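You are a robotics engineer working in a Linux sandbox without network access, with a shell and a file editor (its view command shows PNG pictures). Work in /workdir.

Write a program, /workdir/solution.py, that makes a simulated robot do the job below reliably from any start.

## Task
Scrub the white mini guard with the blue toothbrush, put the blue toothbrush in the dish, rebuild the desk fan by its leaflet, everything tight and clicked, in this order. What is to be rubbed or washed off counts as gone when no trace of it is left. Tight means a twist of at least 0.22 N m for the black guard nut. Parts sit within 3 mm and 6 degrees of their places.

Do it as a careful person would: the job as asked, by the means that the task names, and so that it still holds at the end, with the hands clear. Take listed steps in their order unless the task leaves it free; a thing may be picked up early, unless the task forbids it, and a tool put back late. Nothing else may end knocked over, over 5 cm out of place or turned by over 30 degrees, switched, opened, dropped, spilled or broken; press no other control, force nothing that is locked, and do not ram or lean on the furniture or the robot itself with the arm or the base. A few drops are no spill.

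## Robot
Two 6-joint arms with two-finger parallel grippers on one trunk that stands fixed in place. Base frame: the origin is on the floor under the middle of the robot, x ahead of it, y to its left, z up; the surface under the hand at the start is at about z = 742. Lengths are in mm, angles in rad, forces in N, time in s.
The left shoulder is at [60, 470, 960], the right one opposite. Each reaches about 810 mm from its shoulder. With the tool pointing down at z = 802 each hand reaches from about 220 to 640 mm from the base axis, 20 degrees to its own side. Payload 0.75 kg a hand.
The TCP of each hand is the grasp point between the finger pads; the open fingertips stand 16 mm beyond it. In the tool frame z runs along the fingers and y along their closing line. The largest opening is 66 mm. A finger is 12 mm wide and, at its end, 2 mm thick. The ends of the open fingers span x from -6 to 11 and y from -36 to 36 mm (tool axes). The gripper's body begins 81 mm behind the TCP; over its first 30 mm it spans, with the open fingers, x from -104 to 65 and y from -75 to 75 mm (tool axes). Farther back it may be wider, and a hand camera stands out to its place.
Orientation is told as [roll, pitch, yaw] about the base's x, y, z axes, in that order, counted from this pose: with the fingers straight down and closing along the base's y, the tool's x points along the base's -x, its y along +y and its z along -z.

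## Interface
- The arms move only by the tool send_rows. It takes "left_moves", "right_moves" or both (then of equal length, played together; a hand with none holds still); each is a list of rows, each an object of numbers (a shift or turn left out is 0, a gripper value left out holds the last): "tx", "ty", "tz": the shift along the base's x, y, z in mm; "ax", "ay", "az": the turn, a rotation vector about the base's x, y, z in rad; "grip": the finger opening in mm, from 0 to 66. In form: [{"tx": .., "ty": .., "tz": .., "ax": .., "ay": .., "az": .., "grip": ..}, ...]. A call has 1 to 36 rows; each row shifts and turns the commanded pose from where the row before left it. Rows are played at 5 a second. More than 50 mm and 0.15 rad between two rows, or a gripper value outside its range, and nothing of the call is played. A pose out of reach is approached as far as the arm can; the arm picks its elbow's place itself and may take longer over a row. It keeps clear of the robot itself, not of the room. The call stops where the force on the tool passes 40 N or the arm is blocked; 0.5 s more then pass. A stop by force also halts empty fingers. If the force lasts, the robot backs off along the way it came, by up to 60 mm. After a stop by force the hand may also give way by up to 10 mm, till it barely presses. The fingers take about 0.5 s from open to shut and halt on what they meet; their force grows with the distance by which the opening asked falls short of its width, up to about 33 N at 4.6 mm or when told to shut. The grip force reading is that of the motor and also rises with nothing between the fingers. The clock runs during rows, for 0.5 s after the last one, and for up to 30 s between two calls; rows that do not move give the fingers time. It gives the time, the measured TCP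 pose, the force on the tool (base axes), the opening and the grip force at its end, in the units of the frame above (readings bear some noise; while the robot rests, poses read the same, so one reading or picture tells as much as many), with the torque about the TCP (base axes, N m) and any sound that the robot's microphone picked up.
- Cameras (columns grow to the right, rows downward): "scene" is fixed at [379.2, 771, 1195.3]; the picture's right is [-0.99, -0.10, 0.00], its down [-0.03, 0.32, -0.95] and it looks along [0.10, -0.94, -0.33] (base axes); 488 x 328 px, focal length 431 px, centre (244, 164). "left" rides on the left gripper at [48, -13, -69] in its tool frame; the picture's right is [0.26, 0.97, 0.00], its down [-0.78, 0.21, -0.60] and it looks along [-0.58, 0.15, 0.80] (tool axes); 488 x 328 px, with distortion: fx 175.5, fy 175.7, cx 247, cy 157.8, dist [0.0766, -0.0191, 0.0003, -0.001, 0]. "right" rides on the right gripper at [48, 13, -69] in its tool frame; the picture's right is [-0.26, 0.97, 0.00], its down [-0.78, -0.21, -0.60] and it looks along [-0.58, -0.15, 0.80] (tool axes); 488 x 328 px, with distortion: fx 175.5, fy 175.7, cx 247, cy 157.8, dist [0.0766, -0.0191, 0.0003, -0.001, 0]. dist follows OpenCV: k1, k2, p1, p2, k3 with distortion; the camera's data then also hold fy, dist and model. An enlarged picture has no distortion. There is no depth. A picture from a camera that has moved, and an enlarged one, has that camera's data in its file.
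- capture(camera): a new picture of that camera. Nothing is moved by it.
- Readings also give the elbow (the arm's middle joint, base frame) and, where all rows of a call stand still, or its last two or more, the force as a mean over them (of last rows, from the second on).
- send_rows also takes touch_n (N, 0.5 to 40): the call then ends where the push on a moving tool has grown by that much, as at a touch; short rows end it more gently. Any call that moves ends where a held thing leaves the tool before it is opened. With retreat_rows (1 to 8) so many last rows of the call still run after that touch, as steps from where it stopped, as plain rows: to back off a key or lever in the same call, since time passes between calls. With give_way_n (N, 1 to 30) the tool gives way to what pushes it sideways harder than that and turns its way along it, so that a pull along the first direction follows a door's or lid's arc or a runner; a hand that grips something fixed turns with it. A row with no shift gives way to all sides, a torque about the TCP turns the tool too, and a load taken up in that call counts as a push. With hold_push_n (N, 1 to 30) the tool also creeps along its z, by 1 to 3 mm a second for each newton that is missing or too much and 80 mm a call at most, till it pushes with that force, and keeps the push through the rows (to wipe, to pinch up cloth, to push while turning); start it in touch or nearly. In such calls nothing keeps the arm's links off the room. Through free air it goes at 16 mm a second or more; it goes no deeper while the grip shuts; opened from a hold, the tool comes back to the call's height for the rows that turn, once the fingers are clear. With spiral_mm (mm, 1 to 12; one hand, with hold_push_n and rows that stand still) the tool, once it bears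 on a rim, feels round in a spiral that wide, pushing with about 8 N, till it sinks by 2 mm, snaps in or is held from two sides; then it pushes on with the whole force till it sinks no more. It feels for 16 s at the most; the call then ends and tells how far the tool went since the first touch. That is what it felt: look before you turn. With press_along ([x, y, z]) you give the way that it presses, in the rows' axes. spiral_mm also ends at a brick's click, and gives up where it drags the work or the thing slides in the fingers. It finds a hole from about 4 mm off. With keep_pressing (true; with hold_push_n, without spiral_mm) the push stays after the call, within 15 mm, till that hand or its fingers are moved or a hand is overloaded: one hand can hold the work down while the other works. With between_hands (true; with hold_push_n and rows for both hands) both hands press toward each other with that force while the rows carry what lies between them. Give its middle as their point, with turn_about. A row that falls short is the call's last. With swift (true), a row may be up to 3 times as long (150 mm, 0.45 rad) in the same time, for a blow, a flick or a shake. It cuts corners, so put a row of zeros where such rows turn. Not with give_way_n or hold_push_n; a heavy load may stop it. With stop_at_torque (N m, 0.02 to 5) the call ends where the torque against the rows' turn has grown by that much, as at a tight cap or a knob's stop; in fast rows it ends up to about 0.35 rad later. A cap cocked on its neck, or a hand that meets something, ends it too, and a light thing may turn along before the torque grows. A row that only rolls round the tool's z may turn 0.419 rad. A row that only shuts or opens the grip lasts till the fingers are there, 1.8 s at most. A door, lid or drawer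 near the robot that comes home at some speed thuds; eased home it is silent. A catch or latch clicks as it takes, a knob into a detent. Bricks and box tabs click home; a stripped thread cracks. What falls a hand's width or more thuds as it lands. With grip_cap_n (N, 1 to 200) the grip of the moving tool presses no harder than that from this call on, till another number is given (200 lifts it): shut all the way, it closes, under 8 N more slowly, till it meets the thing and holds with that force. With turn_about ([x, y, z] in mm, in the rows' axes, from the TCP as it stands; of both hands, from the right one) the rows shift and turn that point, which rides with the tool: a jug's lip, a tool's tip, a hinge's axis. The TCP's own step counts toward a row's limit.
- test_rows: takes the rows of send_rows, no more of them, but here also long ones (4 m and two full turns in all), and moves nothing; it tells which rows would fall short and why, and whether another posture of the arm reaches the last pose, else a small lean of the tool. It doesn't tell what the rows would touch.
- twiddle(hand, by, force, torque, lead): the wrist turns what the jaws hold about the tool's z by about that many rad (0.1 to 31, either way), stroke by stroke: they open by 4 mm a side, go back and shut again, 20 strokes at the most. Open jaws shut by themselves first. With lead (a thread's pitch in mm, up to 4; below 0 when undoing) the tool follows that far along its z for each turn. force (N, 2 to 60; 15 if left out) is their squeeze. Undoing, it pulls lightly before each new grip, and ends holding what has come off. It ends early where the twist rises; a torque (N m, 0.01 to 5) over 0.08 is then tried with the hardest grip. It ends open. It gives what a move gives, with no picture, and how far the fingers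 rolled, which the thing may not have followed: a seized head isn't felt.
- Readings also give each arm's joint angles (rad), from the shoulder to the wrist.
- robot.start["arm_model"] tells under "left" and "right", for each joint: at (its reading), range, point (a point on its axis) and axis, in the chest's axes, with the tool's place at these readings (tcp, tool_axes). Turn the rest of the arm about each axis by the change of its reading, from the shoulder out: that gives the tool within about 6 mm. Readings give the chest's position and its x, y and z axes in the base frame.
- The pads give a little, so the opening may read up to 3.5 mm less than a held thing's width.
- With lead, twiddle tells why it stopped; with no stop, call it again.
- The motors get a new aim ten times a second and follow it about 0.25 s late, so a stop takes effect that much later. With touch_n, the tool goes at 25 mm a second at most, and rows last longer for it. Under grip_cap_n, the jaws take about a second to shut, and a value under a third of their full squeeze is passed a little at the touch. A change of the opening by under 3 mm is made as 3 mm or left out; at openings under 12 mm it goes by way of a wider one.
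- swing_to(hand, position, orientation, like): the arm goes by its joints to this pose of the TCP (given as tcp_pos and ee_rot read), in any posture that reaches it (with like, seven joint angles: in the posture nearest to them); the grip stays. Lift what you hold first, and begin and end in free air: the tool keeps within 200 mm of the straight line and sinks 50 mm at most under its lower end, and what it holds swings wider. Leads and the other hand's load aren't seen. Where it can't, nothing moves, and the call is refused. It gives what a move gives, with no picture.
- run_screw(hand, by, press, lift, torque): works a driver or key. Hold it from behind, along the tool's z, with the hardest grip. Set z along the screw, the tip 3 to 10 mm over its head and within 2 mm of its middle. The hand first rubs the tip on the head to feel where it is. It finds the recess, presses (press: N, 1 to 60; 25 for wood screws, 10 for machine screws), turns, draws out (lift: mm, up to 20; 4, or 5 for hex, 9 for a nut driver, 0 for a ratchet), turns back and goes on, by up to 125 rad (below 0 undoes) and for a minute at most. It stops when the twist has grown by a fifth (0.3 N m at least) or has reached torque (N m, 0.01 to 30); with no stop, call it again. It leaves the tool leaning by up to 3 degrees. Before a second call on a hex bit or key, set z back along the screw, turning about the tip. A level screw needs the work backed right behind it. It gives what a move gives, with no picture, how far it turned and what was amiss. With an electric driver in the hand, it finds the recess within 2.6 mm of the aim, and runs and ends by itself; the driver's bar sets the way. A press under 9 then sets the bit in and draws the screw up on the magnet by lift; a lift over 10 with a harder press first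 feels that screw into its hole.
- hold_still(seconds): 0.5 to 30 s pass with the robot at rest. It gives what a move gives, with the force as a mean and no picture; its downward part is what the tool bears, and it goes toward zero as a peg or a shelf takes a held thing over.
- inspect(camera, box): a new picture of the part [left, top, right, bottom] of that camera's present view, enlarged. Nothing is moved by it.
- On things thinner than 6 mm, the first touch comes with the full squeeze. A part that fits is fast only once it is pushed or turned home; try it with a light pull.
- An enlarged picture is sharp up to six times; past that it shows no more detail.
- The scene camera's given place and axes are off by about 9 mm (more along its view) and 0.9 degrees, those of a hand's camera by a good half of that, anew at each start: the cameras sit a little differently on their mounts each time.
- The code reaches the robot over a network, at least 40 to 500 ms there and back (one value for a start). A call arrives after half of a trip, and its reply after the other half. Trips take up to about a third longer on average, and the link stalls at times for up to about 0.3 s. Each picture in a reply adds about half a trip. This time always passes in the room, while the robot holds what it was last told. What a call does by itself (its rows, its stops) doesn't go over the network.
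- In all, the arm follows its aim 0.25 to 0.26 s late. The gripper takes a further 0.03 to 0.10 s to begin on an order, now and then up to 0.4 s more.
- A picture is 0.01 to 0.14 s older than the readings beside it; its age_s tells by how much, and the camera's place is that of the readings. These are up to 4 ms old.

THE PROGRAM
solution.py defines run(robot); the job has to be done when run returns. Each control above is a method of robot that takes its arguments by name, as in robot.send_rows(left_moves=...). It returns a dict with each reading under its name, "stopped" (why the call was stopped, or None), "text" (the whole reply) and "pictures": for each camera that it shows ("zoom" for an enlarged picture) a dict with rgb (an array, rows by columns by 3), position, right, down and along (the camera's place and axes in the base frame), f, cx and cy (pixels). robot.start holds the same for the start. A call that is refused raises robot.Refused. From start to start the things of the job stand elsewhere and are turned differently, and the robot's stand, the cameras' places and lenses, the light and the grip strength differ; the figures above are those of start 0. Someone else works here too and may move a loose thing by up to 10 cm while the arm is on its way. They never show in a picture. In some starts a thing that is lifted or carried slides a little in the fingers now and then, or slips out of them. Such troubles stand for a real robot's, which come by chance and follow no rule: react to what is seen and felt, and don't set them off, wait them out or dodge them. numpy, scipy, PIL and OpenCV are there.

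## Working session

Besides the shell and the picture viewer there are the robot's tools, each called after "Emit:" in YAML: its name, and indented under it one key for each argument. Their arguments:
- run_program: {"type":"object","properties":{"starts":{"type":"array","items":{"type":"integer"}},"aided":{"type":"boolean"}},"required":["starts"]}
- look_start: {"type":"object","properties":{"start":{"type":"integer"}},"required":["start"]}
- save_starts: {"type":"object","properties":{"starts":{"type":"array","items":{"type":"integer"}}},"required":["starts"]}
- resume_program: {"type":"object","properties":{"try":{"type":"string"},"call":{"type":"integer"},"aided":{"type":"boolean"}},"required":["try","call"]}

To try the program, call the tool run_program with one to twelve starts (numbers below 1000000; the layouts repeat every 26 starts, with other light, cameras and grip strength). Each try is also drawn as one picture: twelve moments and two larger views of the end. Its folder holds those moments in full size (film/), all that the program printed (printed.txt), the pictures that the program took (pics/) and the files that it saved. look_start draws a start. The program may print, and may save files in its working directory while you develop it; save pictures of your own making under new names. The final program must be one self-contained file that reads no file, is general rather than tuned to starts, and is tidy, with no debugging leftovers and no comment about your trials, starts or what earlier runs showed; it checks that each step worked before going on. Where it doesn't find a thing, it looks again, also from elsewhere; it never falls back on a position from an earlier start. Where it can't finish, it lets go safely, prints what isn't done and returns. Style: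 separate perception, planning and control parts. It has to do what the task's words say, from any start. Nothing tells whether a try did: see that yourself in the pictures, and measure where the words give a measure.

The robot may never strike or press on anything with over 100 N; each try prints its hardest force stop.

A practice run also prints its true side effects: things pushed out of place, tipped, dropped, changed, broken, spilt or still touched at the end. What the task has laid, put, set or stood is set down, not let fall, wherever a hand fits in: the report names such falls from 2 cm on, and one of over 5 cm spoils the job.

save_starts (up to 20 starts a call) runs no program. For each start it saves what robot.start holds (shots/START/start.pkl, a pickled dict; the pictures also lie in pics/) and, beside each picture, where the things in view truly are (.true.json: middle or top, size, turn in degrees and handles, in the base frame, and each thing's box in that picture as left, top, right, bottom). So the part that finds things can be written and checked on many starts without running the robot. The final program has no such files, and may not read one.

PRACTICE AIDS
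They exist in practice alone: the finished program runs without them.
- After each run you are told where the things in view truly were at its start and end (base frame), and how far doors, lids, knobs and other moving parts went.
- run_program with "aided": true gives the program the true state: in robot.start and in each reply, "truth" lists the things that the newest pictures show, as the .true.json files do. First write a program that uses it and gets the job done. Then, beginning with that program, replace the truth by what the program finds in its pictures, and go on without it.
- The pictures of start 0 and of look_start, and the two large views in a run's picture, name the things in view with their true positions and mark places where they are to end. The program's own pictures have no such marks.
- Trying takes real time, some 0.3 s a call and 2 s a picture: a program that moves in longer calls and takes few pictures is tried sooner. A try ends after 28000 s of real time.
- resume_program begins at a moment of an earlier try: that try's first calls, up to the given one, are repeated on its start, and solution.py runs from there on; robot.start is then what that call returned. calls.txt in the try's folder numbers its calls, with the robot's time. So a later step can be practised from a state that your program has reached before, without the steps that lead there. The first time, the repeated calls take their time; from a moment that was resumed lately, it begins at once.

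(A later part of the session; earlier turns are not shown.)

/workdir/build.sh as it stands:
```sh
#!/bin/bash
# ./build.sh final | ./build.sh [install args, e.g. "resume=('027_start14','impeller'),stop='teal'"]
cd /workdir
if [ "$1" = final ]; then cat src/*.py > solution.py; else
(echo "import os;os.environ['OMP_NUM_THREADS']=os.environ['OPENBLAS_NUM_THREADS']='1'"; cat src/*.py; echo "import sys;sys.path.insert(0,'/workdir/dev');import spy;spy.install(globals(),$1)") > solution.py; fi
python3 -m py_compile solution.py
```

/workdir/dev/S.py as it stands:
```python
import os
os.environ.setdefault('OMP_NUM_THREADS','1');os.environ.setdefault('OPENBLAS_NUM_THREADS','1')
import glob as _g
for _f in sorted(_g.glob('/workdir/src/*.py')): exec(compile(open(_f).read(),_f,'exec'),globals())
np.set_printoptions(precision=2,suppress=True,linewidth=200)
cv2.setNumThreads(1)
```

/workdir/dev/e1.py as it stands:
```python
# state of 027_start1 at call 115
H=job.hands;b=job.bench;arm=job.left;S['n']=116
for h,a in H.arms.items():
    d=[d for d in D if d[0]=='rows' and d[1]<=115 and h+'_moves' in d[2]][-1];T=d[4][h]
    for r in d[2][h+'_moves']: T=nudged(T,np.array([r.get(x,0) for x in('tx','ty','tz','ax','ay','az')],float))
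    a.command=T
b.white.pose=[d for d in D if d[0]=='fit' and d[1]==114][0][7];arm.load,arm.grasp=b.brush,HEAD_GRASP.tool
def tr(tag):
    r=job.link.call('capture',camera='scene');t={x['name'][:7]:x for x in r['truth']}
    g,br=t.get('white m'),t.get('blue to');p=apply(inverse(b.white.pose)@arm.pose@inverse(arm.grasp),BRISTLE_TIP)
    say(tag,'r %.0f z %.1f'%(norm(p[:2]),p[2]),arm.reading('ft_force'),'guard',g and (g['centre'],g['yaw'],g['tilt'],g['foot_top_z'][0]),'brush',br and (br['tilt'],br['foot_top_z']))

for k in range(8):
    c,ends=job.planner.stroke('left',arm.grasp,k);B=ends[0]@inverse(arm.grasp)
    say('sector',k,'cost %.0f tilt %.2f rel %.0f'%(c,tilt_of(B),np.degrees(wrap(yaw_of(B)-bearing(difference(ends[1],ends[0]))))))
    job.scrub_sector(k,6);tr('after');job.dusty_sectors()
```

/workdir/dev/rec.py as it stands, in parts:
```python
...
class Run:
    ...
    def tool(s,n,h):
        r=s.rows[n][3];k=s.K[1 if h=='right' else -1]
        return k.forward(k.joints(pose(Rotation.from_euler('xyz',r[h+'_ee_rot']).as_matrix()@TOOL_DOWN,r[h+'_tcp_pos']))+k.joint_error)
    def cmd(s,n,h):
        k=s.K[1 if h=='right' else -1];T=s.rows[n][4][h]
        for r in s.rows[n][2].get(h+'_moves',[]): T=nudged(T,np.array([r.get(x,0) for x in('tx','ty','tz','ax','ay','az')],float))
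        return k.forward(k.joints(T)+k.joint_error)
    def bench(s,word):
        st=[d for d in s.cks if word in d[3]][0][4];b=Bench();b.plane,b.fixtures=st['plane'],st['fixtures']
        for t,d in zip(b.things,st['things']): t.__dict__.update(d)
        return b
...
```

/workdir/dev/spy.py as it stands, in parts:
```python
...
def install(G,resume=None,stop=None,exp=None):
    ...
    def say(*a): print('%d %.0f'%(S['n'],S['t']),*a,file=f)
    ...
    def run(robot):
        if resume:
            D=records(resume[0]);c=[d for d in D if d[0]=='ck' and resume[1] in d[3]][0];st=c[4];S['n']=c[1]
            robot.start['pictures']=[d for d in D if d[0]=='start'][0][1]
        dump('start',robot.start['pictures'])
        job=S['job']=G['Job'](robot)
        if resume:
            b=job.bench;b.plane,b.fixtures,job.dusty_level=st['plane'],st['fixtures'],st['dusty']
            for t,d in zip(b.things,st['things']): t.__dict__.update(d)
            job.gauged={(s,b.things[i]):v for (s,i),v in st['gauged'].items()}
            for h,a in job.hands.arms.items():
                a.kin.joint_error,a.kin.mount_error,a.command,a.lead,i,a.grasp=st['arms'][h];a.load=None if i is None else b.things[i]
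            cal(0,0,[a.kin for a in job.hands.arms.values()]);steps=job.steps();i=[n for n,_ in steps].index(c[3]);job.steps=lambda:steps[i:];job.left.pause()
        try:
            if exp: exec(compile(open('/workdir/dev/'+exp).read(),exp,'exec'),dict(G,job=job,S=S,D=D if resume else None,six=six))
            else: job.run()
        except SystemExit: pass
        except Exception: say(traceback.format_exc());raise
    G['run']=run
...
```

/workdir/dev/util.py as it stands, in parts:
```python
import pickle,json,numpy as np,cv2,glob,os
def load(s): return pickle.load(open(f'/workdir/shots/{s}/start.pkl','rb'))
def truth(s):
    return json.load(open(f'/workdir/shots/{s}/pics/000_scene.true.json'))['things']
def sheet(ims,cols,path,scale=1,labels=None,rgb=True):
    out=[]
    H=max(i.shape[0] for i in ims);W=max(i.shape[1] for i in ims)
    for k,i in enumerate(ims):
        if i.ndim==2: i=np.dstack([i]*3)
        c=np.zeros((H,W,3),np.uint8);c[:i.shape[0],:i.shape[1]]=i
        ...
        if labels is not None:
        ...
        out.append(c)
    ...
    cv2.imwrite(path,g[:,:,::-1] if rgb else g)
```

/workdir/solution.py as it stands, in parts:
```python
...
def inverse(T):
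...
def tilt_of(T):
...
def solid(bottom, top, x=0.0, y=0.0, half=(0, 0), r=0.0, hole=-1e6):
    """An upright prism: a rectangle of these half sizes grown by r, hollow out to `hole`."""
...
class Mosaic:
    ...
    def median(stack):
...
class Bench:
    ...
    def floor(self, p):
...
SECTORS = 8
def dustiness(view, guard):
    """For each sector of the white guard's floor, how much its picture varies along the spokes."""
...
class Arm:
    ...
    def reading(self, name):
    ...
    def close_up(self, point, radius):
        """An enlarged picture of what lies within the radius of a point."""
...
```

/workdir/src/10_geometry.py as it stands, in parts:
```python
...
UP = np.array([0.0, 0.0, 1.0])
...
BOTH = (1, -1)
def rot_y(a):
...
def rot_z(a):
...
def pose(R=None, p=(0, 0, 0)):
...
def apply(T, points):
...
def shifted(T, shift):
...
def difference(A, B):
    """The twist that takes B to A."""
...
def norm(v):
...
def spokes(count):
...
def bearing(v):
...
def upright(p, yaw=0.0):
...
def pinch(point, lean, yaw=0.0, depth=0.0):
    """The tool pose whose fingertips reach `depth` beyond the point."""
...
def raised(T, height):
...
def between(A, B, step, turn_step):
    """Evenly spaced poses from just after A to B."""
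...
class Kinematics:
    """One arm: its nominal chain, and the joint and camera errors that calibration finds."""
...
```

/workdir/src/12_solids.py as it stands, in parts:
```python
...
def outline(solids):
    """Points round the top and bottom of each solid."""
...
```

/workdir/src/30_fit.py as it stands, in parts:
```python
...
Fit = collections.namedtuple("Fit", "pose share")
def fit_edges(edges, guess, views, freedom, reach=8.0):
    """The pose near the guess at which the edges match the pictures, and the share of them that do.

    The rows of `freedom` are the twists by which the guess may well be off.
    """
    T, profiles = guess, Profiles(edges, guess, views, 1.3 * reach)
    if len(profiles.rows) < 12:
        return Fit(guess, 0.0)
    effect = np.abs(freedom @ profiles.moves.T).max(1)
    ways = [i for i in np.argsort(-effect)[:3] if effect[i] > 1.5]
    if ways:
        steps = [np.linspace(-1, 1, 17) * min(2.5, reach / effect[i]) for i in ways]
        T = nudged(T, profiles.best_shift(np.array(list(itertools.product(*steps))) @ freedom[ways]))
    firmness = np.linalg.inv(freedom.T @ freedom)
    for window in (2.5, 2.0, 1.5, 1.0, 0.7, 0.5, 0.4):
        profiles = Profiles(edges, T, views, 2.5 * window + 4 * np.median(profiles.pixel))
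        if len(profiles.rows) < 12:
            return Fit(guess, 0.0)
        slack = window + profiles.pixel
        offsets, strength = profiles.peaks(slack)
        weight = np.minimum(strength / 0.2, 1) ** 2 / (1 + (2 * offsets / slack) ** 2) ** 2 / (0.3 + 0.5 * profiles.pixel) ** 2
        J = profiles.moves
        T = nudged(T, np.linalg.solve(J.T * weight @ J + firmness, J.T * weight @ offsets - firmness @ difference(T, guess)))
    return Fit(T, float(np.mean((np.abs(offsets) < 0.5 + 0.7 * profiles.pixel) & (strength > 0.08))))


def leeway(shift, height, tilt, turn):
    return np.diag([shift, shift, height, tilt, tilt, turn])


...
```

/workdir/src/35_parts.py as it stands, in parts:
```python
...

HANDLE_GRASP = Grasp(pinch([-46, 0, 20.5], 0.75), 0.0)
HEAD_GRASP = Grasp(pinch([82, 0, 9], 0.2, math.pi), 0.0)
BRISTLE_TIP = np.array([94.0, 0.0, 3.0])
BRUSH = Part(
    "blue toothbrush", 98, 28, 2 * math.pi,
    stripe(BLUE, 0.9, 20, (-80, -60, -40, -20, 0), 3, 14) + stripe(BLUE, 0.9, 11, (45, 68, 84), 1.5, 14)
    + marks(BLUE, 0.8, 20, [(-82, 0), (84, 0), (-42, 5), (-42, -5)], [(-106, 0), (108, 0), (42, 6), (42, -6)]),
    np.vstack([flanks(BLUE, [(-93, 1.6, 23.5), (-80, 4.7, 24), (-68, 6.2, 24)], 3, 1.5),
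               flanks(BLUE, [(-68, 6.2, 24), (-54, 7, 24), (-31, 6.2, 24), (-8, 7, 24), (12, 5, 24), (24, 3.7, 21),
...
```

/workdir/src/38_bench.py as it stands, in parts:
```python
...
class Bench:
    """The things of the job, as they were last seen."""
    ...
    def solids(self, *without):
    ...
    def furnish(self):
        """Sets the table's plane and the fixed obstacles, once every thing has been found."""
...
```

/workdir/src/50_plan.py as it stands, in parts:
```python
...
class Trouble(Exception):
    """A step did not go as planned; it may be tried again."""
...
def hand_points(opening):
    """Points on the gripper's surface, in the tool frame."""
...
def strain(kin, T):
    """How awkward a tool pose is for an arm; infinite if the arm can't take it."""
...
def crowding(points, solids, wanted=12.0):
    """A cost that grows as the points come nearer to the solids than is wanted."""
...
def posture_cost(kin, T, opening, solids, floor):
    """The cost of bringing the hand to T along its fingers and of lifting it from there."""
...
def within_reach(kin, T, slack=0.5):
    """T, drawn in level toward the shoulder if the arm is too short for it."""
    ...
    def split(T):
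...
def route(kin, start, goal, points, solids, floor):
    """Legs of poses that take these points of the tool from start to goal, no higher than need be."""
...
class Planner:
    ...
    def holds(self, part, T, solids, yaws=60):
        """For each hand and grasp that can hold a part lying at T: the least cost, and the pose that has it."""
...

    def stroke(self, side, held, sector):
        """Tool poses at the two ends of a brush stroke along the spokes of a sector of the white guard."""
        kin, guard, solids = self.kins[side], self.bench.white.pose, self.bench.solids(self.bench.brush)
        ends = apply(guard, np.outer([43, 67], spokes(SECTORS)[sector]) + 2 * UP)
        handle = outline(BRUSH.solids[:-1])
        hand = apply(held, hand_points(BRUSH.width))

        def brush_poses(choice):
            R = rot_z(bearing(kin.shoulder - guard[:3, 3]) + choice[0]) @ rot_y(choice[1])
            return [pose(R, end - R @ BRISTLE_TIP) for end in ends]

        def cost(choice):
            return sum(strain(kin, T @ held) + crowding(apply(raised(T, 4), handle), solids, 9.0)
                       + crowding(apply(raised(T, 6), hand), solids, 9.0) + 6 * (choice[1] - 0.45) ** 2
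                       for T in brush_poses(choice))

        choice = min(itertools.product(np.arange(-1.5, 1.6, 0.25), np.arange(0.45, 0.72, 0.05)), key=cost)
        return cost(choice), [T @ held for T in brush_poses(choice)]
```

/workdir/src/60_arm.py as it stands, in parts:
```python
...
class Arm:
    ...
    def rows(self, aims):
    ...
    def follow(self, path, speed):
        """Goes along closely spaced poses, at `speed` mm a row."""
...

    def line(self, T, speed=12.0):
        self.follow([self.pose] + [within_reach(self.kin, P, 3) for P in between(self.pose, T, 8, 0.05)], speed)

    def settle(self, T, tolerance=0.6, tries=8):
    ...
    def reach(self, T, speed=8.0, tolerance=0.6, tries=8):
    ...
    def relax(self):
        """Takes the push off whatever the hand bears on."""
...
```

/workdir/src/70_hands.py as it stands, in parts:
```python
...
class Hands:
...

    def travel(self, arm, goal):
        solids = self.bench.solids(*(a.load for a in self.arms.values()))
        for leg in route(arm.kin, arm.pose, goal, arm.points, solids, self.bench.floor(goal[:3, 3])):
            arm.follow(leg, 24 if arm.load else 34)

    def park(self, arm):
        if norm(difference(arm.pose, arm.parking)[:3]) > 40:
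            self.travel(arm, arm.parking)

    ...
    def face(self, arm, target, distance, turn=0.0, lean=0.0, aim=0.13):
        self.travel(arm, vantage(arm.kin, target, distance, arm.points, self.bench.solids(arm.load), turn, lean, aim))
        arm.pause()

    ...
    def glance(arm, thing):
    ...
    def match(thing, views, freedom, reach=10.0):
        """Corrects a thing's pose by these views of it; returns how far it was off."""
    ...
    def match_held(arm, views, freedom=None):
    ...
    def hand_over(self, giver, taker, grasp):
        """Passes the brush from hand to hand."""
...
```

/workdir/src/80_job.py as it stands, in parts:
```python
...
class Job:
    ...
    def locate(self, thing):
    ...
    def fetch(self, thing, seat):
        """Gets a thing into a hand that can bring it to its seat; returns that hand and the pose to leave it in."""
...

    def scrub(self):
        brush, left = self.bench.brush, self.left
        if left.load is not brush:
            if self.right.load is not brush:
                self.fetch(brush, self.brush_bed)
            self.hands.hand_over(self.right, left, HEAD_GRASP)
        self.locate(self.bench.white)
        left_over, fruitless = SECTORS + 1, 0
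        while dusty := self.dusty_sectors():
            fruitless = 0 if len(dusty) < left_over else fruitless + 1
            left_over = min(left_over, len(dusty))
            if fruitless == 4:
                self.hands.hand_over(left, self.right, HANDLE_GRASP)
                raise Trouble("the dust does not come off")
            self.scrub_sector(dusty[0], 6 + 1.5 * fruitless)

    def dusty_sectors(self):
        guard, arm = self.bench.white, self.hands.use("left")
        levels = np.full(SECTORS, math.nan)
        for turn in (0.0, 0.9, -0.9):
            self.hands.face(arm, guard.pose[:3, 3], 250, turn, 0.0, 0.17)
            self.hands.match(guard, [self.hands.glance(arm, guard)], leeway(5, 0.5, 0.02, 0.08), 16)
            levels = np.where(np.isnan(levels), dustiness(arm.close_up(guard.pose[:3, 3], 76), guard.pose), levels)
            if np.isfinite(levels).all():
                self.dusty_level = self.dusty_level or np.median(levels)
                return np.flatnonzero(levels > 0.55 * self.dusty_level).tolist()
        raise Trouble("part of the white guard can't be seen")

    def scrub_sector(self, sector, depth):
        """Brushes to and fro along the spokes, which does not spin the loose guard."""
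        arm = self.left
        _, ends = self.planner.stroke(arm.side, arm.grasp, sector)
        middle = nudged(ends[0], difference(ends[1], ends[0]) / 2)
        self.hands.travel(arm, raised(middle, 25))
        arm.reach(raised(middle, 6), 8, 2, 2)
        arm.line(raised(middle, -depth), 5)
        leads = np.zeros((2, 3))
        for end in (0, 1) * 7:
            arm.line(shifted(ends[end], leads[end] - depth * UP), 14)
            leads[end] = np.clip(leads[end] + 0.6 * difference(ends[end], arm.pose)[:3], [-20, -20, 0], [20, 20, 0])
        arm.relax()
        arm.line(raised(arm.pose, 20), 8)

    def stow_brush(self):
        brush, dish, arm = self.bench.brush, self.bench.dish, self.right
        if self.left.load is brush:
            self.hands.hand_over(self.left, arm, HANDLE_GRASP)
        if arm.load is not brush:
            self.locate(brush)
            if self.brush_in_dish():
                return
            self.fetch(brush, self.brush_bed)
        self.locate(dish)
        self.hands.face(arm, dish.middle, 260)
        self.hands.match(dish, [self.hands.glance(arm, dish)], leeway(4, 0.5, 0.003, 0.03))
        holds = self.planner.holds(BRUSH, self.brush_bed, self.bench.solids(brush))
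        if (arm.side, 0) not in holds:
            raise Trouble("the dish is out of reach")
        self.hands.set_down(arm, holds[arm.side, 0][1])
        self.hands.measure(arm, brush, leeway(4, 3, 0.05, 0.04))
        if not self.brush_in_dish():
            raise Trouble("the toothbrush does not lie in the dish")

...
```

```bash
cd /workdir && python3 - <<'EOF'
s=open('src/80_job.py').read()
a=s.index("    def scrub_sector");b=s.index("    def stow_brush")
s=s[:a]+'''    def scrub_sector(self, sector, depth, strokes=6):
        """Brushes along the spokes toward the hub, the one way that does not drag the loose guard along."""
        arm = self.left
        _, (inner, outer) = self.planner.stroke(arm.side, arm.grasp, sector)
        self.hands.travel(arm, raised(outer, 25))
        arm.reach(raised(outer, 8), 8, 2, 2)
        lead = 0.2 * difference(inner, outer)[:3]
        for _ in range(strokes):
            arm.line(raised(outer, 8), 14, by_way_of=raised(arm.pose, 7))
            arm.line(shifted(inner, lead - depth * UP), 9, by_way_of=raised(outer, -depth))
            lead = np.clip(lead + 0.6 * difference(inner, arm.pose)[:3], [-20, -20, 0], [20, 20, 0])
        arm.relax()
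        arm.line(raised(arm.pose, 20), 8)

'''+s[b:]
open('src/80_job.py','w').write(s)
s=open('src/60_arm.py').read()
s=s.replace('''    def line(self, T, speed=12.0):
        self.follow([self.pose] + [within_reach(self.kin, P, 3) for P in between(self.pose, T, 8, 0.05)], speed)
''','''    def line(self, T, speed=12.0, by_way_of=None):
        path = [self.pose]
        for corner in [T] if by_way_of is None else [by_way_of, T]:
            path += between(path[-1], corner, 8, 0.05)
        self.follow(path[:1] + [within_reach(self.kin, P, 3) for P in path[1:]], speed)
''')
open('src/60_arm.py','w').write(s)
s=open('src/50_plan.py').read()
s=s.replace("6 * (choice[1] - 0.45) ** 2","6 * (choice[1] - 0.35) ** 2").replace("np.arange(0.45, 0.72, 0.05)","np.arange(0.35, 0.66, 0.05)").replace("[43, 67]","[42, 68]")
open('src/50_plan.py','w').write(s)
s=open('dev/e1.py').read()
s=s.replace("job.dusty_sectors()","""
    try: job.dusty_sectors()
    except Trouble: break""")
open('dev/e1.py','w').write(s)
s=open('dev/spy.py').read()
s=s.replace("except Exception: say(traceback.format_exc());raise","except Exception: say('CRASH',traceback.format_exc(-3));print('CRASH')")
open('dev/spy.py','w').write(s)
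EOF
./build.sh "resume=('027_start1','scrub'),exp='e1.py'"
```

```text
(no output)
```

Emit:
resume_program:
  try: "027_start1"
  call: 115
  aided: true

```text
start 1: the program ran to its end; ended at 259 s after 76 calls; force stops 0; side effects: sf brush is still touched; picture: runs/030_start1/film.png
truly, at the start (base frame, mm): blue toothbrush middle [470.0, -243.0, 759.0], turned -178.0 degrees; white mini guard middle [409.0, 166.0, 769.0], turned -88.0 degrees; dish top [325.0, -121.0, 746.0], turned -90.0 degrees; teal front guard middle [675.0, -111.0, 765.0], turned -180.0 degrees; black guard nut middle [619.0, 303.0, 749.0], turned -3.0 degrees; yellow impeller middle [641.0, 184.0, 762.0], turned 90.0 degrees; orange rim cap middle [536.0, -181.0, 750.0], turned 6.0 degrees; orange rim cap middle [381.0, 24.0, 750.0], turned 11.0 degrees; dish middle [325.0, -121.0, 748.0], turned -90.0 degrees; brass thumb nut middle [315.0, 350.0, 749.0], turned 90.0 degrees; yellow shaft cap middle [368.0, 351.0, 753.0], turned 90.0 degrees; brush rest middle [441.0, -244.0, 752.0], turned -88.0 degrees; brass thumb nut middle [315.0, 402.0, 749.0], turned 90.0 degrees; front motor shield middle [450.0, 381.0, 756.0], turned -90.0 degrees; white thermal fuse middle [368.0, 406.0, 754.0], turned -90.0 degrees; rotor middle [565.0, 371.0, 820.0], turned 90.0 degrees
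truly, at the end (base frame, mm): blue toothbrush middle [472.0, 119.0, 882.0], turned -40.0 degrees; white mini guard middle [411.0, 150.0, 769.0], turned -88.0 degrees; dish top [325.0, -121.0, 746.0], turned -90.0 degrees; teal front guard middle [675.0, -111.0, 765.0], turned -180.0 degrees; black guard nut middle [619.0, 303.0, 749.0], turned -3.0 degrees; yellow impeller middle [641.0, 184.0, 762.0], turned 90.0 degrees; orange rim cap middle [536.0, -181.0, 750.0], turned 6.0 degrees; orange rim cap middle [381.0, 24.0, 750.0], turned 11.0 degrees; front motor shield middle [450.0, 381.0, 756.0], turned -90.0 degrees; rotor middle [565.0, 371.0, 820.0], turned 90.0 degrees; drilled block middle [565.0, 371.0, 764.0], turned 90.0 degrees; brown plug middle [475.0, -479.0, 770.0], turned 90.0 degrees; brown plug middle [511.0, -479.0, 770.0], turned 90.0 degrees; brown lead middle [493.0, -386.0, 751.0]; dish middle [325.0, -121.0, 748.0], turned -90.0 degrees; blue plug middle [547.0, -479.0, 770.0], turned 90.0 degrees
```

```bash
cd /workdir && cut -c1-150 runs/030_start1/trace.txt | head -50
```

```text
74 0 cal 0.00 [-21.5   0.8  -1.9  54.1 -34.7  -6.6   2.6  -1.9   0.4] [-14.4   2.6  -3.   41.9 -37.6   6.   -0.6   0.3   2.1]
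116 140 sector 0 cost 6 tilt 0.35 rel 43
132 169   relax scrub_sector [455.  178.9 770.7] [5.8, 0.8, 3.8] -0.08
135 171 after r 43 z 23.3 [2.5, -1.1, -2.1] guard ([409.0, 167.0, 769.0], -91.0, 0, 742.0) brush (167, [764.0, 832.0])
139 178   fit white dusty_sectors 0.93 at [417.2 166.2 741.7] d -0.3 1.6 -0.2 /3 -1 -47
140 178   dust [ 4. 10. 11. 13. 11. 11. 10. 11.]
140 178 sector 1 cost 6 tilt 0.35 rel 44
156 206   relax scrub_sector [434.2 199.8 769.8] [2.1, 1.4, 3.9] -0.05
159 209 after r 38 z 22.1 [0.7, -1.2, -2.6] guard ([406.0, 169.0, 769.0], -97.0, 0, 742.0) brush (170, [764.0, 824.0])
163 215   fit white dusty_sectors 0.93 at [413.6 167.6 741.7] d -3.6 1.4 0.0 /-4 -0 -101
164 215   dust [ 4.  3. 12. nan 11. 10. 11. 11.]
167 219   fit white dusty_sectors 0.94 at [413.4 167.6 741.4] d -0.2 0.1 -0.3 /-2 -2 -1
168 219   dust [ 5.  3. 10. 12. 11. 12. 11. 11.]
168 219 sector 2 cost 6 tilt 0.35 rel -53
184 249   relax scrub_sector [399.4 204.5 768.8] [-1.7, 5.5, 10.1] 0.0
187 252 after r 41 z 21.4 [1.9, -1.4, -2.7] guard ([411.0, 150.0, 769.0], -88.0, 0, 742.0) brush (170, [764.0, 823.0])
191 259   fit white dusty_sectors 0.26 at [416.6 152.7 741.4] d 3.1 -14.9 -0.1 /4 -1 -1
```

```bash
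cd /workdir && cd dev && python3 -c "
from rec import *
R=Run('027_start14')
for n in [247,249,254,667,668,669,671,672,676]:
    if n in R.rows:
        r=R.rows[n][3];L,Q=R.tool(n,'left'),R.tool(n,'right')
        d=norm(apply(L,hand_points(26))[:,None]-apply(Q,hand_points(11))).min()
        print(n,np.array(r['left_joint angles']),L[:3,3],R.cmd(n,'left')[:3,3],Q[:3,3],r['left_ft_force'],'gap %.0f'%d,r['time'])
print(r.keys())
"; sed -n 670,674p ../runs/027_start14/calls.txt | cut -c1-300
```

```text
247 [ 0.9  0.4  0.   1.4  0.1  1.1 -0.5] [367.6  75.3 937.2] [370.9  71.1 958.1] [403.6 -62.2 933.7] [0.8, -0.4, -1.8] gap 49 317.6
249 [ 0.9  0.4  0.   1.5  0.1  1.  -0.5] [368.5  72.7 925.5] [369.2  70.7 927.4] [403.6 -62.1 933.7] [0.5, 0.4, 1.3] gap 43 319.3
254 [ 0.9  0.4  0.   1.5  0.1  1.  -0.5] [368.7  71.7 922.9] [369.1  70.  929.1] [403.6 -62.  933.5] [0.5, -1.2, 0.4] gap 42 323.7
667 [ 0.8  0.4  0.   1.3  0.1  1.2 -0.6] [391.3  74.8 953.6] [369.5  75.  961.6] [404.7 -59.9 939.3] [4.1, -3.4, 0.2] gap 33 914.9
668 [ 0.8  0.4  0.   1.3  0.1  1.2 -0.6] [390.9  75.2 953.7] [369.4  74.9 964.3] [404.7 -60.  939.4] [0.6, -2.8, -0.7] gap 34 915.8
669 [ 0.8  0.4  0.   1.3  0.1  1.2 -0.6] [390.4  75.6 953.9] [369.4  74.9 964.3] [405.2 -59.9 939.6] [1.3, -0.8, -0.6] gap 34 916.7
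671 [ 0.8  0.5  0.   1.3  0.1  1.1 -0.6] [396.1  68.5 936.3] [373.1  69.3 930.3] [405.1 -60.  940.2] [0.2, -1.1, 1.6] gap 32 919.0
672 [ 0.9  0.5  0.   1.3  0.1  1.1 -0.6] [394.4  69.1 939.1] [371.9  70.7 948.2] [404.7 -59.7 940.4] [3.0, -2.6, 0.4] gap 33 919.9
676 [ 0.9  0.5  0.   1.3  0.1  1.1 -0.6] [393.9  69.5 940.1] [371.9  70.6 949.6] [404.7 -59.4 941.1] [1.5, -2.7, -0.8] gap 33 923.4
dict_keys(['stopped', 'time', 'left_tcp_pos', 'left_ee_rot', 'left_ft_force', 'left_mean force', 'left_moment', 'left_gripper_width', 'left_finger_force', 'left_joint angles', 'left_elbow', 'right_tcp_pos', 'right_ee_rot', 'right_ft_force', 'right_mean force', 'right_moment', 'right_gripper_width', 'right_finger_force', 'right_joint angles', 'right_elbow', "left joints allow a turn about the tool's z of", 'chest position', 'chest axes'])
670 916.9 s inspect
671 919.0 s send_rows
672 919.9 s send_rows
673 920.8 s send_rows
674 921.7 s send_rows
```

```bash
cd /workdir && cd dev && cat plantest.py | head -30 && cat > an21.py <<'EOF'
from S import *
from util import *
import sys,time
from scipy.spatial.distance import cdist
src=open('plantest.py').read()
def bench_of(s):
    b=Bench();T=truth(s);g=lambda n:[t for t in T if t['name']==n and 'centre' in t]
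    P=lambda t,o=0:upright([*t['centre'][:2],742],math.radians(t.get('yaw',0)+o))
    b.dish.pose=P(g('dish')[0]);b.motor.pose=upright(b.dish.pose[:3,3]+[120,25,0])
    b.white.pose=P(g('white mini guard')[0],90);b.teal.pose=P(g('teal front guard')[0],90);b.impeller.pose=P(g('yellow impeller')[0])
    b.brush.pose=P(g('blue toothbrush')[0],180) if g('blue toothbrush') else shifted(b.motor.pose,[30,-130,0]);b.nut.pose=P(g('black guard nut')[0]) if g('black guard nut') else upright([700,200,742])
    for c,t in zip(b.caps,g('orange rim cap')): c.pose=P(t)
    b.furnish();return b
if __name__=='__main__':
  L,Rk=Kinematics('left'),Kinematics('right');held=pinch([85,0,9],.3,math.pi)
  for s in (0,3,4,7,8,14,17,2):
    b=bench_of(s);G=b.white.pose;t0=time.time()
    so=b.solids(b.white,b.brush);holds=[]
    for k in range(1,16,2):
        for sg in BOTH:
            for lean in (0,.25,.5,.7,.85):
                T=G@pose(rot_z(math.pi*k/8))@pose(rot_y(.43),[100,0,36])@pinch([0,0,0],lean,sg*math.pi/2,20)
                c=posture_cost(Rk,T,26,so,742)
                if c<30: holds.append((c,k,sg,lean,apply(T,hand_points(2))))
    so=b.solids(b.brush);handle=outline(BRUSH.solids[:-1]);hand=apply(held,hand_points(11));opts=[]
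    for k in range(8):
        ends=apply(G,np.outer([43,67],spokes(8)[k])+2*UP);o=[]
        for a in np.arange(-2,2.1,.25):
            for tilt in (.25,.4):
                R=rot_z(bearing(L.shoulder-G[:3,3])+a)@rot_y(tilt);Ts=[pose(R,e-R@BRISTLE_TIP) for e in ends]
                c=sum(strain(L,T@held)+crowding(apply(raised(T,4),handle),so,9.)+crowding(apply(raised(T,6),hand),so,9.) for T in Ts)
                if c<20: o.append((c,np.vstack([apply(T,hand) for T in Ts]),np.vstack([apply(T,handle) for T in Ts])))
        opts.append(o)
    print(s,G[:2,3],[len(o) for o in opts])
    seen=set()
    for c,k,sg,lean,P in sorted(holds,key=lambda h:h[0]):
        gp=[max([min(cdist(P,h).min(),cdist(P,br).min()+25) for _,h,br in o],default=0) for o in opts]
        if (k,sg) not in seen: print('   c%.1f k%d s%d lean %.2f'%(c,k//2,sg,lean),np.array(gp).round())
        seen.add((k,sg))
EOF
python3 an21.py
```

```text
from logs import *
import sys,time
def layout(s):
    T={}
    for d in (s,s+26):
      for f in glob.glob(f'/workdir/shots/{d}/pics/000_*.true.json'):
        for t in json.load(open(f))['things']:
            if 'centre' in t and all(norm(np.subtract(t['centre'][:2],o[:2]))>8 for o in T.get(t['name'],[])): T.setdefault(t['name'],[]).append((*t['centre'][:2],math.radians(t.get('yaw',0))))
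    b=Bench();te=T['teal front guard'][0];d=T.get('dish',[(te[0]-350,te[1]-10,0)])[0];S=lambda t,a=0:b.standing(t,t[2]+a)
    b.motor.pose=b.standing([d[0]+120,d[1]+25]);b.dish.pose=b.standing(d,math.pi/2);b.teal.pose=S(te,math.pi/2);b.white.pose=S(T['white mini guard'][0],math.pi/2)
    b.brush.pose=S(T['blue toothbrush'][0],math.pi);b.impeller.pose=S(T['yellow impeller'][0]);b.nut.pose=S(T['black guard nut'][0])
    for c,t in zip(b.caps,T['orange rim cap']+[(497,-85,0)]): c.pose=S(t)
    b.furnish();return b
if __name__=='__main__':
  K={h:Kinematics(h) for h in SIDES};PARK={h:pose(tool_rotation(0),[290,-440*K[h].sign,1000]) for h in SIDES}
  for s in map(int,sys.argv[1:]):
    b=layout(s);P=Planner(b,K);M=raised(b.motor.pose,MOTOR_TOP);t0=time.time();out=[]
    def do(t,leg,tag):
        k=K[leg.side];g=leg.grasp.tool;pts=np.vstack([hand_points(t.part.width),apply(inverse(g),outline(t.part.solids))])
        r0=route(k,PARK[leg.side],backed(leg.start@g,45),hand_points(t.part.opening),b.solids(),742)
        r=route(k,leg.start@g,raised(leg.end@g,20),pts,b.solids(t),742);room=min(gaps(apply(T,pts),b.solids(t)).min() for l in r for T in l)
        out.append(f"{tag}{leg.side[0].upper()}{leg.cost:.0f}/{math.acos(-g[2,2]):.1f}/z{max(T[2,3] for l in r for T in l)-742:.0f}"+(f'/room{room:.0f}' if room<5 and t is not b.brush else '')+('/side' if len(r)>3 else '')+(f'@{leg.end[0,3]-M[0,3]:.0f},{leg.end[1,3]-M[1,3]:.0f}' if leg.end[2,3]<750 and t is not b.brush else ''));t.pose=leg.end
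    try:
        sc=[P.stroke('left',HEAD_GRASP.tool,k)[0] for k in range(8)];out.append('scrub%.0f'%max(sc))
        do(b.brush,P.next_leg(b.brush,b.dish.pose@pose(rot_y(-.07),[0,0,-3]))[0],'B')
        cover=np.vstack([placed(WHITE_GUARD.solids,M),placed(TEAL_GUARD.solids,raised(M,38))])
        seats={b.white:M,b.nut:raised(M,10),b.impeller:raised(M,21),b.teal:raised(M,38),b.caps[0]:M@pose(p=[113,0,42]),b.caps[1]:M@pose(p=[-113,0,42])}
        for t in (*b.caps,b.nut):
            leg=P.clearing_leg(t,seats[t],cover)
            if leg: do(t,leg,'x'+t.part.name[-3])
0 [397.  80.] [10, 12, 14, 18, 10, 7, 2, 5]
   c0.0 k6 s1 lean 0.25 [48. 67. 82. 69. 36. 14.  7. 26.]
   c0.1 k4 s-1 lean 0.00 [82. 61. 37. 18.  4. 11.  6. 70.]
   c0.2 k5 s1 lean 0.00 [69. 82. 70. 37. 21.  6.  5. 34.]
   c0.5 k7 s1 lean 0.85 [40. 67. 81. 87. 69. 40. 22.  6.]
   c0.6 k5 s-1 lean 0.00 [70. 82. 68. 40. 18.  7.  4. 29.]
   c1.1 k4 s1 lean 0.00 [82. 60. 38. 20.  6.  7.  6. 69.]
   c3.1 k3 s-1 lean 0.25 [67. 45. 27.  7. 10. 15. 18. 82.]
3 [416. 224.] [15, 16, 12, 11, 10, 10, 10, 11]
   c1.3 k4 s1 lean 0.85 [87. 41. 29. 10.  9. 29. 57. 79.]
   c1.5 k2 s-1 lean 0.70 [60. 43.  7.  8. 32. 69. 84. 76.]
4 [430. 225.] [10, 11, 14, 19, 14, 12, 8, 10]
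   c1.7 k4 s-1 lean 0.85 [88. 84. 64. 39.  6.  7.  9. 65.]
   c4.2 k6 s1 lean 0.85 [65. 86. 87. 62. 30. 12.  7. 30.]
7 [458.  44.] [7, 9, 16, 18, 10, 7, 0, 0]
   c0.1 k4 s-1 lean 0.00 [81. 62. 38. 17.  5.  7.  0.  0.]
   c0.1 k3 s-1 lean 0.50 [76. 54. 34.  6.  6.  9.  0.  0.]
   c0.2 k5 s1 lean 0.00 [68. 82. 70. 38. 19.  7.  0.  0.]
   c0.7 k5 s-1 lean 0.00 [70. 82. 56. 37. 17.  4.  0.  0.]
   c1.0 k4 s1 lean 0.00 [82. 62. 38. 19.  6.  6.  0.  0.]
   c1.6 k7 s1 lean 0.85 [31. 64. 85. 87. 64. 35.  0.  0.]
8 [371. 115.] [17, 14, 11, 10, 9, 8, 12, 14]
   c0.0 k4 s1 lean 0.25 [81. 55. 34. 18.  7. 26. 45. 73.]
   c0.2 k3 s1 lean 0.00 [71. 39. 18.  7. 19. 35. 66. 82.]
   c0.7 k3 s-1 lean 0.00 [69. 38. 17.  5. 22. 35. 70. 82.]
   c1.3 k2 s-1 lean 0.25 [45. 19.  7.  8. 31. 70. 81. 69.]
14 [372.  59.] [18, 18, 12, 10, 5, 1, 7, 10]
   c0.1 k5 s1 lean 0.50 [79. 82. 71. 37. 15.  6. 33. 62.]
   c0.5 k4 s1 lean 0.25 [81. 70. 36. 16.  6. 26. 35. 70.]
   c0.6 k3 s-1 lean 0.00 [65. 33. 19.  7.  6. 27. 52. 80.]
   c0.9 k3 s1 lean 0.00 [70. 31. 21.  7.  7. 34. 55. 82.]
   c1.3 k4 s-1 lean 0.00 [82. 69. 39. 17.  5. 18. 35. 63.]
17 [403. 223.] [10, 11, 9, 10, 11, 11, 16, 19]
   c1.2 k0 s-1 lean 0.70 [ 6.  6. 29. 69. 85. 82. 63. 43.]
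   c2.1 k1 s1 lean 0.50 [17.  6. 28. 62. 79. 71. 70. 33.]
   c5.4 k2 s1 lean 0.85 [28. 12.  7. 39. 66. 87. 87. 62.]
2 [441. 175.] [12, 13, 16, 17, 12, 11, 6, 9]
   c0.4 k4 s-1 lean 0.50 [82. 76. 56. 34.  6.  7.  9. 71.]
   c0.6 k5 s1 lean 0.25 [73. 79. 70. 31. 17.  7.  6. 51.]
   c1.3 k5 s-1 lean 0.00 [70. 81. 69. 35. 17.  5.  7. 35.]
   c2.2 k6 s1 lean 0.50 [62. 80. 83. 70. 34. 17.  6. 33.]
```

```bash
cd /workdir && python3 - <<'EOF'
def sub(f,a,b):
    s=open(f).read();assert s.count(a)==1,(f,a,s.count(a));open(f,'w').write(s.replace(a,b))
def span(f,a,b,new):
    s=open(f).read();i=s.index(a);j=s.index(b,i) if b else len(s);open(f,'w').write(s[:i]+new+s[j:])
open('dev/ed.py','w').write('''import glob
def F(k): return glob.glob(f'/workdir/src/{k}*.py')[0] if str(k).isdigit() else '/workdir/'+k
def sub(f,a,b):
    f=F(f);s=open(f).read();assert s.count(a)==1,(f,a,s.count(a));open(f,'w').write(s.replace(a,b))
def span(f,a,b,new):
    f=F(f);s=open(f).read();i=s.index(a);j=s.index(b,i) if b else len(s);open(f,'w').write(s[:i]+new+s[j:])
''')
span('src/50_plan.py',"    def stroke(self",None,'''    def stroke(self, sector, slant):
        """The brush's poses, so slanted, at the two ends of a stroke down the spokes of a sector of the white guard."""
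        ends = apply(self.bench.white.pose, np.outer([68, 42], spokes(SECTORS)[sector]) + 2 * UP)
        return [pose(slant, end - slant @ BRISTLE_TIP) for end in ends]

    def brush_slant(self, side, held, sector):
        """The brush's rotation that best keeps handle and hand clear while it scrubs a sector."""
        kin, solids = self.kins[side], self.bench.solids(self.bench.brush)
        handle, hand = outline(BRUSH.solids[:-1]), apply(held, hand_points(BRUSH.width))
        homeward = bearing(kin.shoulder - self.bench.white.middle)

        def cost(R):
            return sum(strain(kin, T @ held) + crowding(apply(raised(T, 4), handle), solids, 9.0)
                       + crowding(apply(raised(T, 6), hand), solids, 9.0) + 20 * (tilt_of(T) - 0.45) ** 2
                       for T in self.stroke(sector, R))

        slant = min((rot_z(homeward + turn) @ rot_y(tilt) for turn in np.arange(-1.75, 1.8, 0.25)
                     for tilt in np.arange(0.28, 0.7, 0.05)), key=cost)
        if cost(slant) == math.inf:
            raise Trouble("the brush can't reach the white guard")
        return slant


''')
span('src/30_fit.py',"    return Fit(T, float(np.mean(","\n\ndef leeway",'''    on_edge = (np.abs(offsets) < 0.5 + 0.7 * profiles.pixel) & (strength > 0.08)
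    lever = np.abs(J[:, 3:] @ T[:3, 2])
    return Fit(T, float(min(on_edge.mean(), (lever @ on_edge + 60) / (lever.sum() + 60) + 0.1)))
''')
sub('src/35_parts.py',"pinch([82, 0, 9], 0.2, math.pi)","pinch([85, 0, 8.5], 0.2, math.pi)")
sub('src/35_parts.py',"pinch([-46, 0, 20.5], 0.75)","pinch([-50, 0, 20.5], 0.78)")
span('src/70_hands.py',"    def travel(","    def park(",'''    def obstacles(self, arm):
        """The solids that an arm has to keep clear of, the other hand among them."""
        other = next(a for a in self.arms.values() if a is not arm)
        hand = [solid(z - 20, z + 20, x, y, r=20) for x, y, z in apply(other.pose, hand_points(round(other.opening))[::2])]
        return np.vstack([self.bench.solids(arm.load, other.load), hand])

    def travel(self, arm, goal):
        for leg in route(arm.kin, arm.pose, goal, arm.points, self.obstacles(arm), self.bench.floor(goal[:3, 3])):
            arm.follow(leg, 24 if arm.load else 34)

''')
sub('src/70_hands.py',"arm.points, self.bench.solids(arm.load), turn, lean, aim","arm.points, self.obstacles(arm), turn, lean, aim")
span('src/80_job.py',"    def scrub(self)","    def stow_brush",'''    def scrub(self):
        brush, guard = self.bench.brush, self.bench.white
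        if self.left.load is not brush:
            if self.right.load is not brush:
                self.fetch(brush, self.brush_bed)
            self.hands.hand_over(self.right, self.left, HEAD_GRASP)
        self.locate(guard)
        self.hands.face(self.right, guard.middle, 430, 0.0, 1.0)
        passes = np.zeros(SECTORS)
        while dusty := self.dusty_sectors():
            sector = min(dusty, key=passes.__getitem__)
            if passes[sector] == 4:
                raise Trouble("the dust does not come off")
            self.scrub_sector(sector, 4 + 1.5 * passes[sector])
            passes[sector] += 1

    def dusty_sectors(self):
        guard, arm = self.bench.white, self.left
        levels = np.full(SECTORS, math.nan)
        for turn in (0.0, 0.9, -0.9):
            self.hands.face(arm, guard.pose[:3, 3], 250, turn, 0.0, 0.17)
            self.hands.match(guard, [self.hands.glance(arm, guard)], leeway(5, 0.5, 0.02, 0.08), 16)
            levels = np.where(np.isnan(levels), dustiness(arm.close_up(guard.pose[:3, 3], 76), guard.pose), levels)
            if np.isfinite(levels).all():
                self.dusty_level = self.dusty_level or np.median(levels)
                return np.flatnonzero(levels > 0.55 * self.dusty_level).tolist()
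        raise Trouble("part of the white guard can't be seen")

    def watch(self):
        """Follows the guard, and the brush in the left hand, with the right hand's camera."""
        guard, brush = self.bench.white, self.bench.brush
        brush.pose = self.left.pose @ inverse(self.left.grasp)
        views = [self.right.close_up((2 * guard.middle + brush.middle) / 3, 150)]
        self.hands.match(guard, views, leeway(10, 0.1, 0.002, 0.06), 24)
        self.hands.match_held(self.left, views)

    def scrub_sector(self, sector, depth, strokes=6):
        """Brushes along the spokes toward the hub; outward strokes would drag the loose guard along."""
        arm = self.left
        slant = self.planner.brush_slant(arm.side, arm.grasp, sector)
        outer, inner = (T @ arm.grasp for T in self.planner.stroke(sector, slant))
        self.hands.travel(arm, raised(outer, 25))
        arm.reach(raised(outer, 9), 8, 2, 2)
        lead = 0.2 * difference(inner, outer)[:3]
        for _ in range(strokes):
            self.watch()
            outer, inner = (T @ arm.grasp for T in self.planner.stroke(sector, slant))
            arm.line(shifted(inner, lead - depth * UP), 9, by_way_of=raised(outer, -depth))
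            lead = np.clip(lead + 0.6 * difference(inner, arm.pose)[:3], [-15, -15, 0], [15, 15, 0])
            say('   stroke',difference(arm.pose,inner)[:3],arm.reading('ft_force'),'grasp',difference(arm.grasp@pose(p=[2.5,0,10]),HEAD_GRASP.tool@pose(p=[2.5,0,10]))[[0,1,2,4]]*[1,1,1,100]) #DEV
            arm.line(raised(outer, 9), 14, by_way_of=raised(arm.pose, 8))
        self.watch()

''')
s=open('build.sh').read().replace("then cat src/*.py > solution.py","then cat src/*.py | grep -v '#DEV$' > solution.py");open('build.sh','w').write(s)
EOF
./build.sh "resume=('027_start1','scrub'),stop='toothbrush'"
```

```text
(no output)
```

Emit:
resume_program:
  try: "027_start1"
  call: 74

```text
start 1: the program ran to its end; ended at 467 s after 260 calls; force stops 0; side effects: none; picture: runs/031_start1/film.png
truly, at the start (base frame, mm): blue toothbrush middle [470.0, -243.0, 759.0], turned -178.0 degrees; white mini guard middle [409.0, 166.0, 769.0], turned -88.0 degrees; dish top [325.0, -121.0, 746.0], turned -90.0 degrees; teal front guard middle [675.0, -111.0, 765.0], turned -180.0 degrees; black guard nut middle [619.0, 303.0, 749.0], turned -3.0 degrees; yellow impeller middle [641.0, 184.0, 762.0], turned 90.0 degrees; orange rim cap middle [536.0, -181.0, 750.0], turned 6.0 degrees; orange rim cap middle [381.0, 24.0, 750.0], turned 11.0 degrees; dish middle [325.0, -121.0, 748.0], turned -90.0 degrees; brass thumb nut middle [315.0, 350.0, 749.0], turned 90.0 degrees; yellow shaft cap middle [368.0, 351.0, 753.0], turned 90.0 degrees; brush rest middle [441.0, -244.0, 752.0], turned -88.0 degrees; brass thumb nut middle [315.0, 402.0, 749.0], turned 90.0 degrees; front motor shield middle [450.0, 381.0, 756.0], turned -90.0 degrees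; white thermal fuse middle [368.0, 406.0, 754.0], turned -90.0 degrees; rotor middle [565.0, 371.0, 820.0], turned 90.0 degrees
truly, at the end (base frame, mm): blue toothbrush middle [327.0, -122.0, 752.0], turned -89.0 degrees; white mini guard middle [439.0, 184.0, 769.0], turned -108.0 degrees; dish top [325.0, -121.0, 746.0], turned -90.0 degrees; teal front guard middle [675.0, -111.0, 765.0], turned -180.0 degrees; black guard nut middle [619.0, 303.0, 749.0], turned -3.0 degrees; yellow impeller middle [641.0, 184.0, 762.0], turned 90.0 degrees; orange rim cap middle [536.0, -181.0, 750.0], turned 6.0 degrees; orange rim cap middle [381.0, 24.0, 750.0], turned 11.0 degrees; brass thumb nut middle [315.0, 454.0, 749.0], turned 90.0 degrees; brass thumb nut middle [315.0, 402.0, 749.0], turned 90.0 degrees; brass thumb nut middle [315.0, 506.0, 749.0], turned 90.0 degrees; black capacitor middle [377.0, 468.0, 757.0], turned -90.0 degrees; white thermal fuse middle [368.0, 406.0, 754.0], turned -90.0 degrees; brass thumb nut middle [315.0, 350.0, 749.0], turned 90.0 degrees; yellow shaft cap middle [368.0, 351.0, 753.0], turned 90.0 degrees; blue bearing cover middle [380.0, 554.0, 754.0], turned 90.0 degrees
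Trying to scrub the white guard: the blue toothbrush does not sit in the fingers as it should.
Trying to scrub the white guard: the blue toothbrush does not sit in the fingers as it should.
Trying to scrub the white guard: the blue toothbrush does not sit in the fingers as it should.
Trying to scrub the white guard: the blue toothbrush does not sit in the fingers as it should.
Trying to scrub the white guard: the blue toothbrush does not sit in the fingers as it should.
Trying to scrub the white guard: the blue toothbrush does not sit in the fingers as it should.
Trying to scrub the white guard: the blue toothbrush does not sit in the fingers as it should.
Trying to scrub the white guard: the blue toothbrush does not sit in the fingers as it should.
Not done: scrub the white guard; put the toothbrush in the dish; clear the small parts from round the motor; mount the white guard; tighten the guard nut; click the impeller on; mount the teal guard; click the far rim cap on; click the near rim cap on
```

```bash
cd /workdir && cat > dev/scr.py <<'EOF'
import sys,re,glob
for f in sorted(glob.glob(f'/workdir/runs/{sys.argv[1]}*/trace.txt')):
  print(f.split('/')[-2]);g=[];st=[];bs=[]
  for l in open(f):
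    w=l.split()
    if 'fit white watch' in l: d=l.split(' d ')[1].replace('/','').split();g.append('%.0f'%((float(d[0])**2+float(d[1])**2)**.5));gs=w[5]
    elif 'fit blue watch' in l: bs.append(w[5])
    elif 'stroke' in l: st.append([x.replace(',',' ').split() for x in re.findall(r'\[(.*?)\]',l)])
    elif ' dust [' in l or '!!' in l or '**' in l or 'hand_over\n' in l or 'CRASH' in l or '=====' in l:
        if st: print('   drag',' '.join(g),'| Fz',' '.join('%.0f'%float(s[1][2]) for s in st),'| dz',st[-1][0][2],'| grasp',*st[-1][2],'| sh',gs,bs[-1])
        print(l.rstrip()[:150]);g=[];st=[];bs=[]
        if '===== put' in l: break
EOF
python3 dev/scr.py 031
```

```text
031_start1
75 83 ===== scrub the white guard cpu 1
88 100 hand_over
121 149   dust [10. 11. 11. 12. 10. 11. 10. 12.]
   drag 2 1 0 1 2 3 3 | Fz 1 1 3 4 3 2 | dz 3.7 | grasp 4.1 -0.2 -3.7 5.2 | sh 0.86 0.94
148 185   dust [10. 11. 11. 13. 11. 12. 11. 11.]
154 196 !! Trying to scrub the white guard: the blue toothbrush does not sit in the fingers as it should.
163 208   dust [10. 11. 11. 13. 10. 11. 10. 12.]
   drag 4 4 3 4 4 3 1 | Fz 2 2 2 1 2 2 | dz 3.8 | grasp 3.4 -0.1 -4.2 14.8 | sh 0.75 0.12
191 247   dust [ 5. 11. 11. 11. 11. 12. 10. 11.]
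197 257 !! Trying to scrub the white guard: the blue toothbrush does not sit in the fingers as it should.
206 270   dust [ 5. 10. 11. 11. 11. 12. 10. 12.]
212 279 !! Trying to scrub the white guard: the blue toothbrush does not sit in the fingers as it should.
221 292   dust [ 5. 11. 11. 11. 11. 12. 11. 12.]
227 302 !! Trying to scrub the white guard: the blue toothbrush does not sit in the fingers as it should.
236 314   dust [ 5. 10. 12. 11. 11. 12. 11. 12.]
242 324 !! Trying to scrub the white guard: the blue toothbrush does not sit in the fingers as it should.
251 336   dust [ 5. 10. 11. 12. 11. 12. 11. 11.]
257 346 !! Trying to scrub the white guard: the blue toothbrush does not sit in the fingers as it should.
266 358   dust [ 5. 10. 11. 12. 11. 11. 11. 11.]
272 368 !! Trying to scrub the white guard: the blue toothbrush does not sit in the fingers as it should.
281 380   dust [ 5. 10. 11. 12. 11. 11. 11. 12.]
286 390 !! Trying to scrub the white guard: the blue toothbrush does not sit in the fingers as it should.
286 390 ===== clear the hands cpu 12
286 390 hand_over
334 467 !! Not done: scrub the white guard; put the toothbrush in the dish; clear the small parts from round the motor; mount the white guard; tighten
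```

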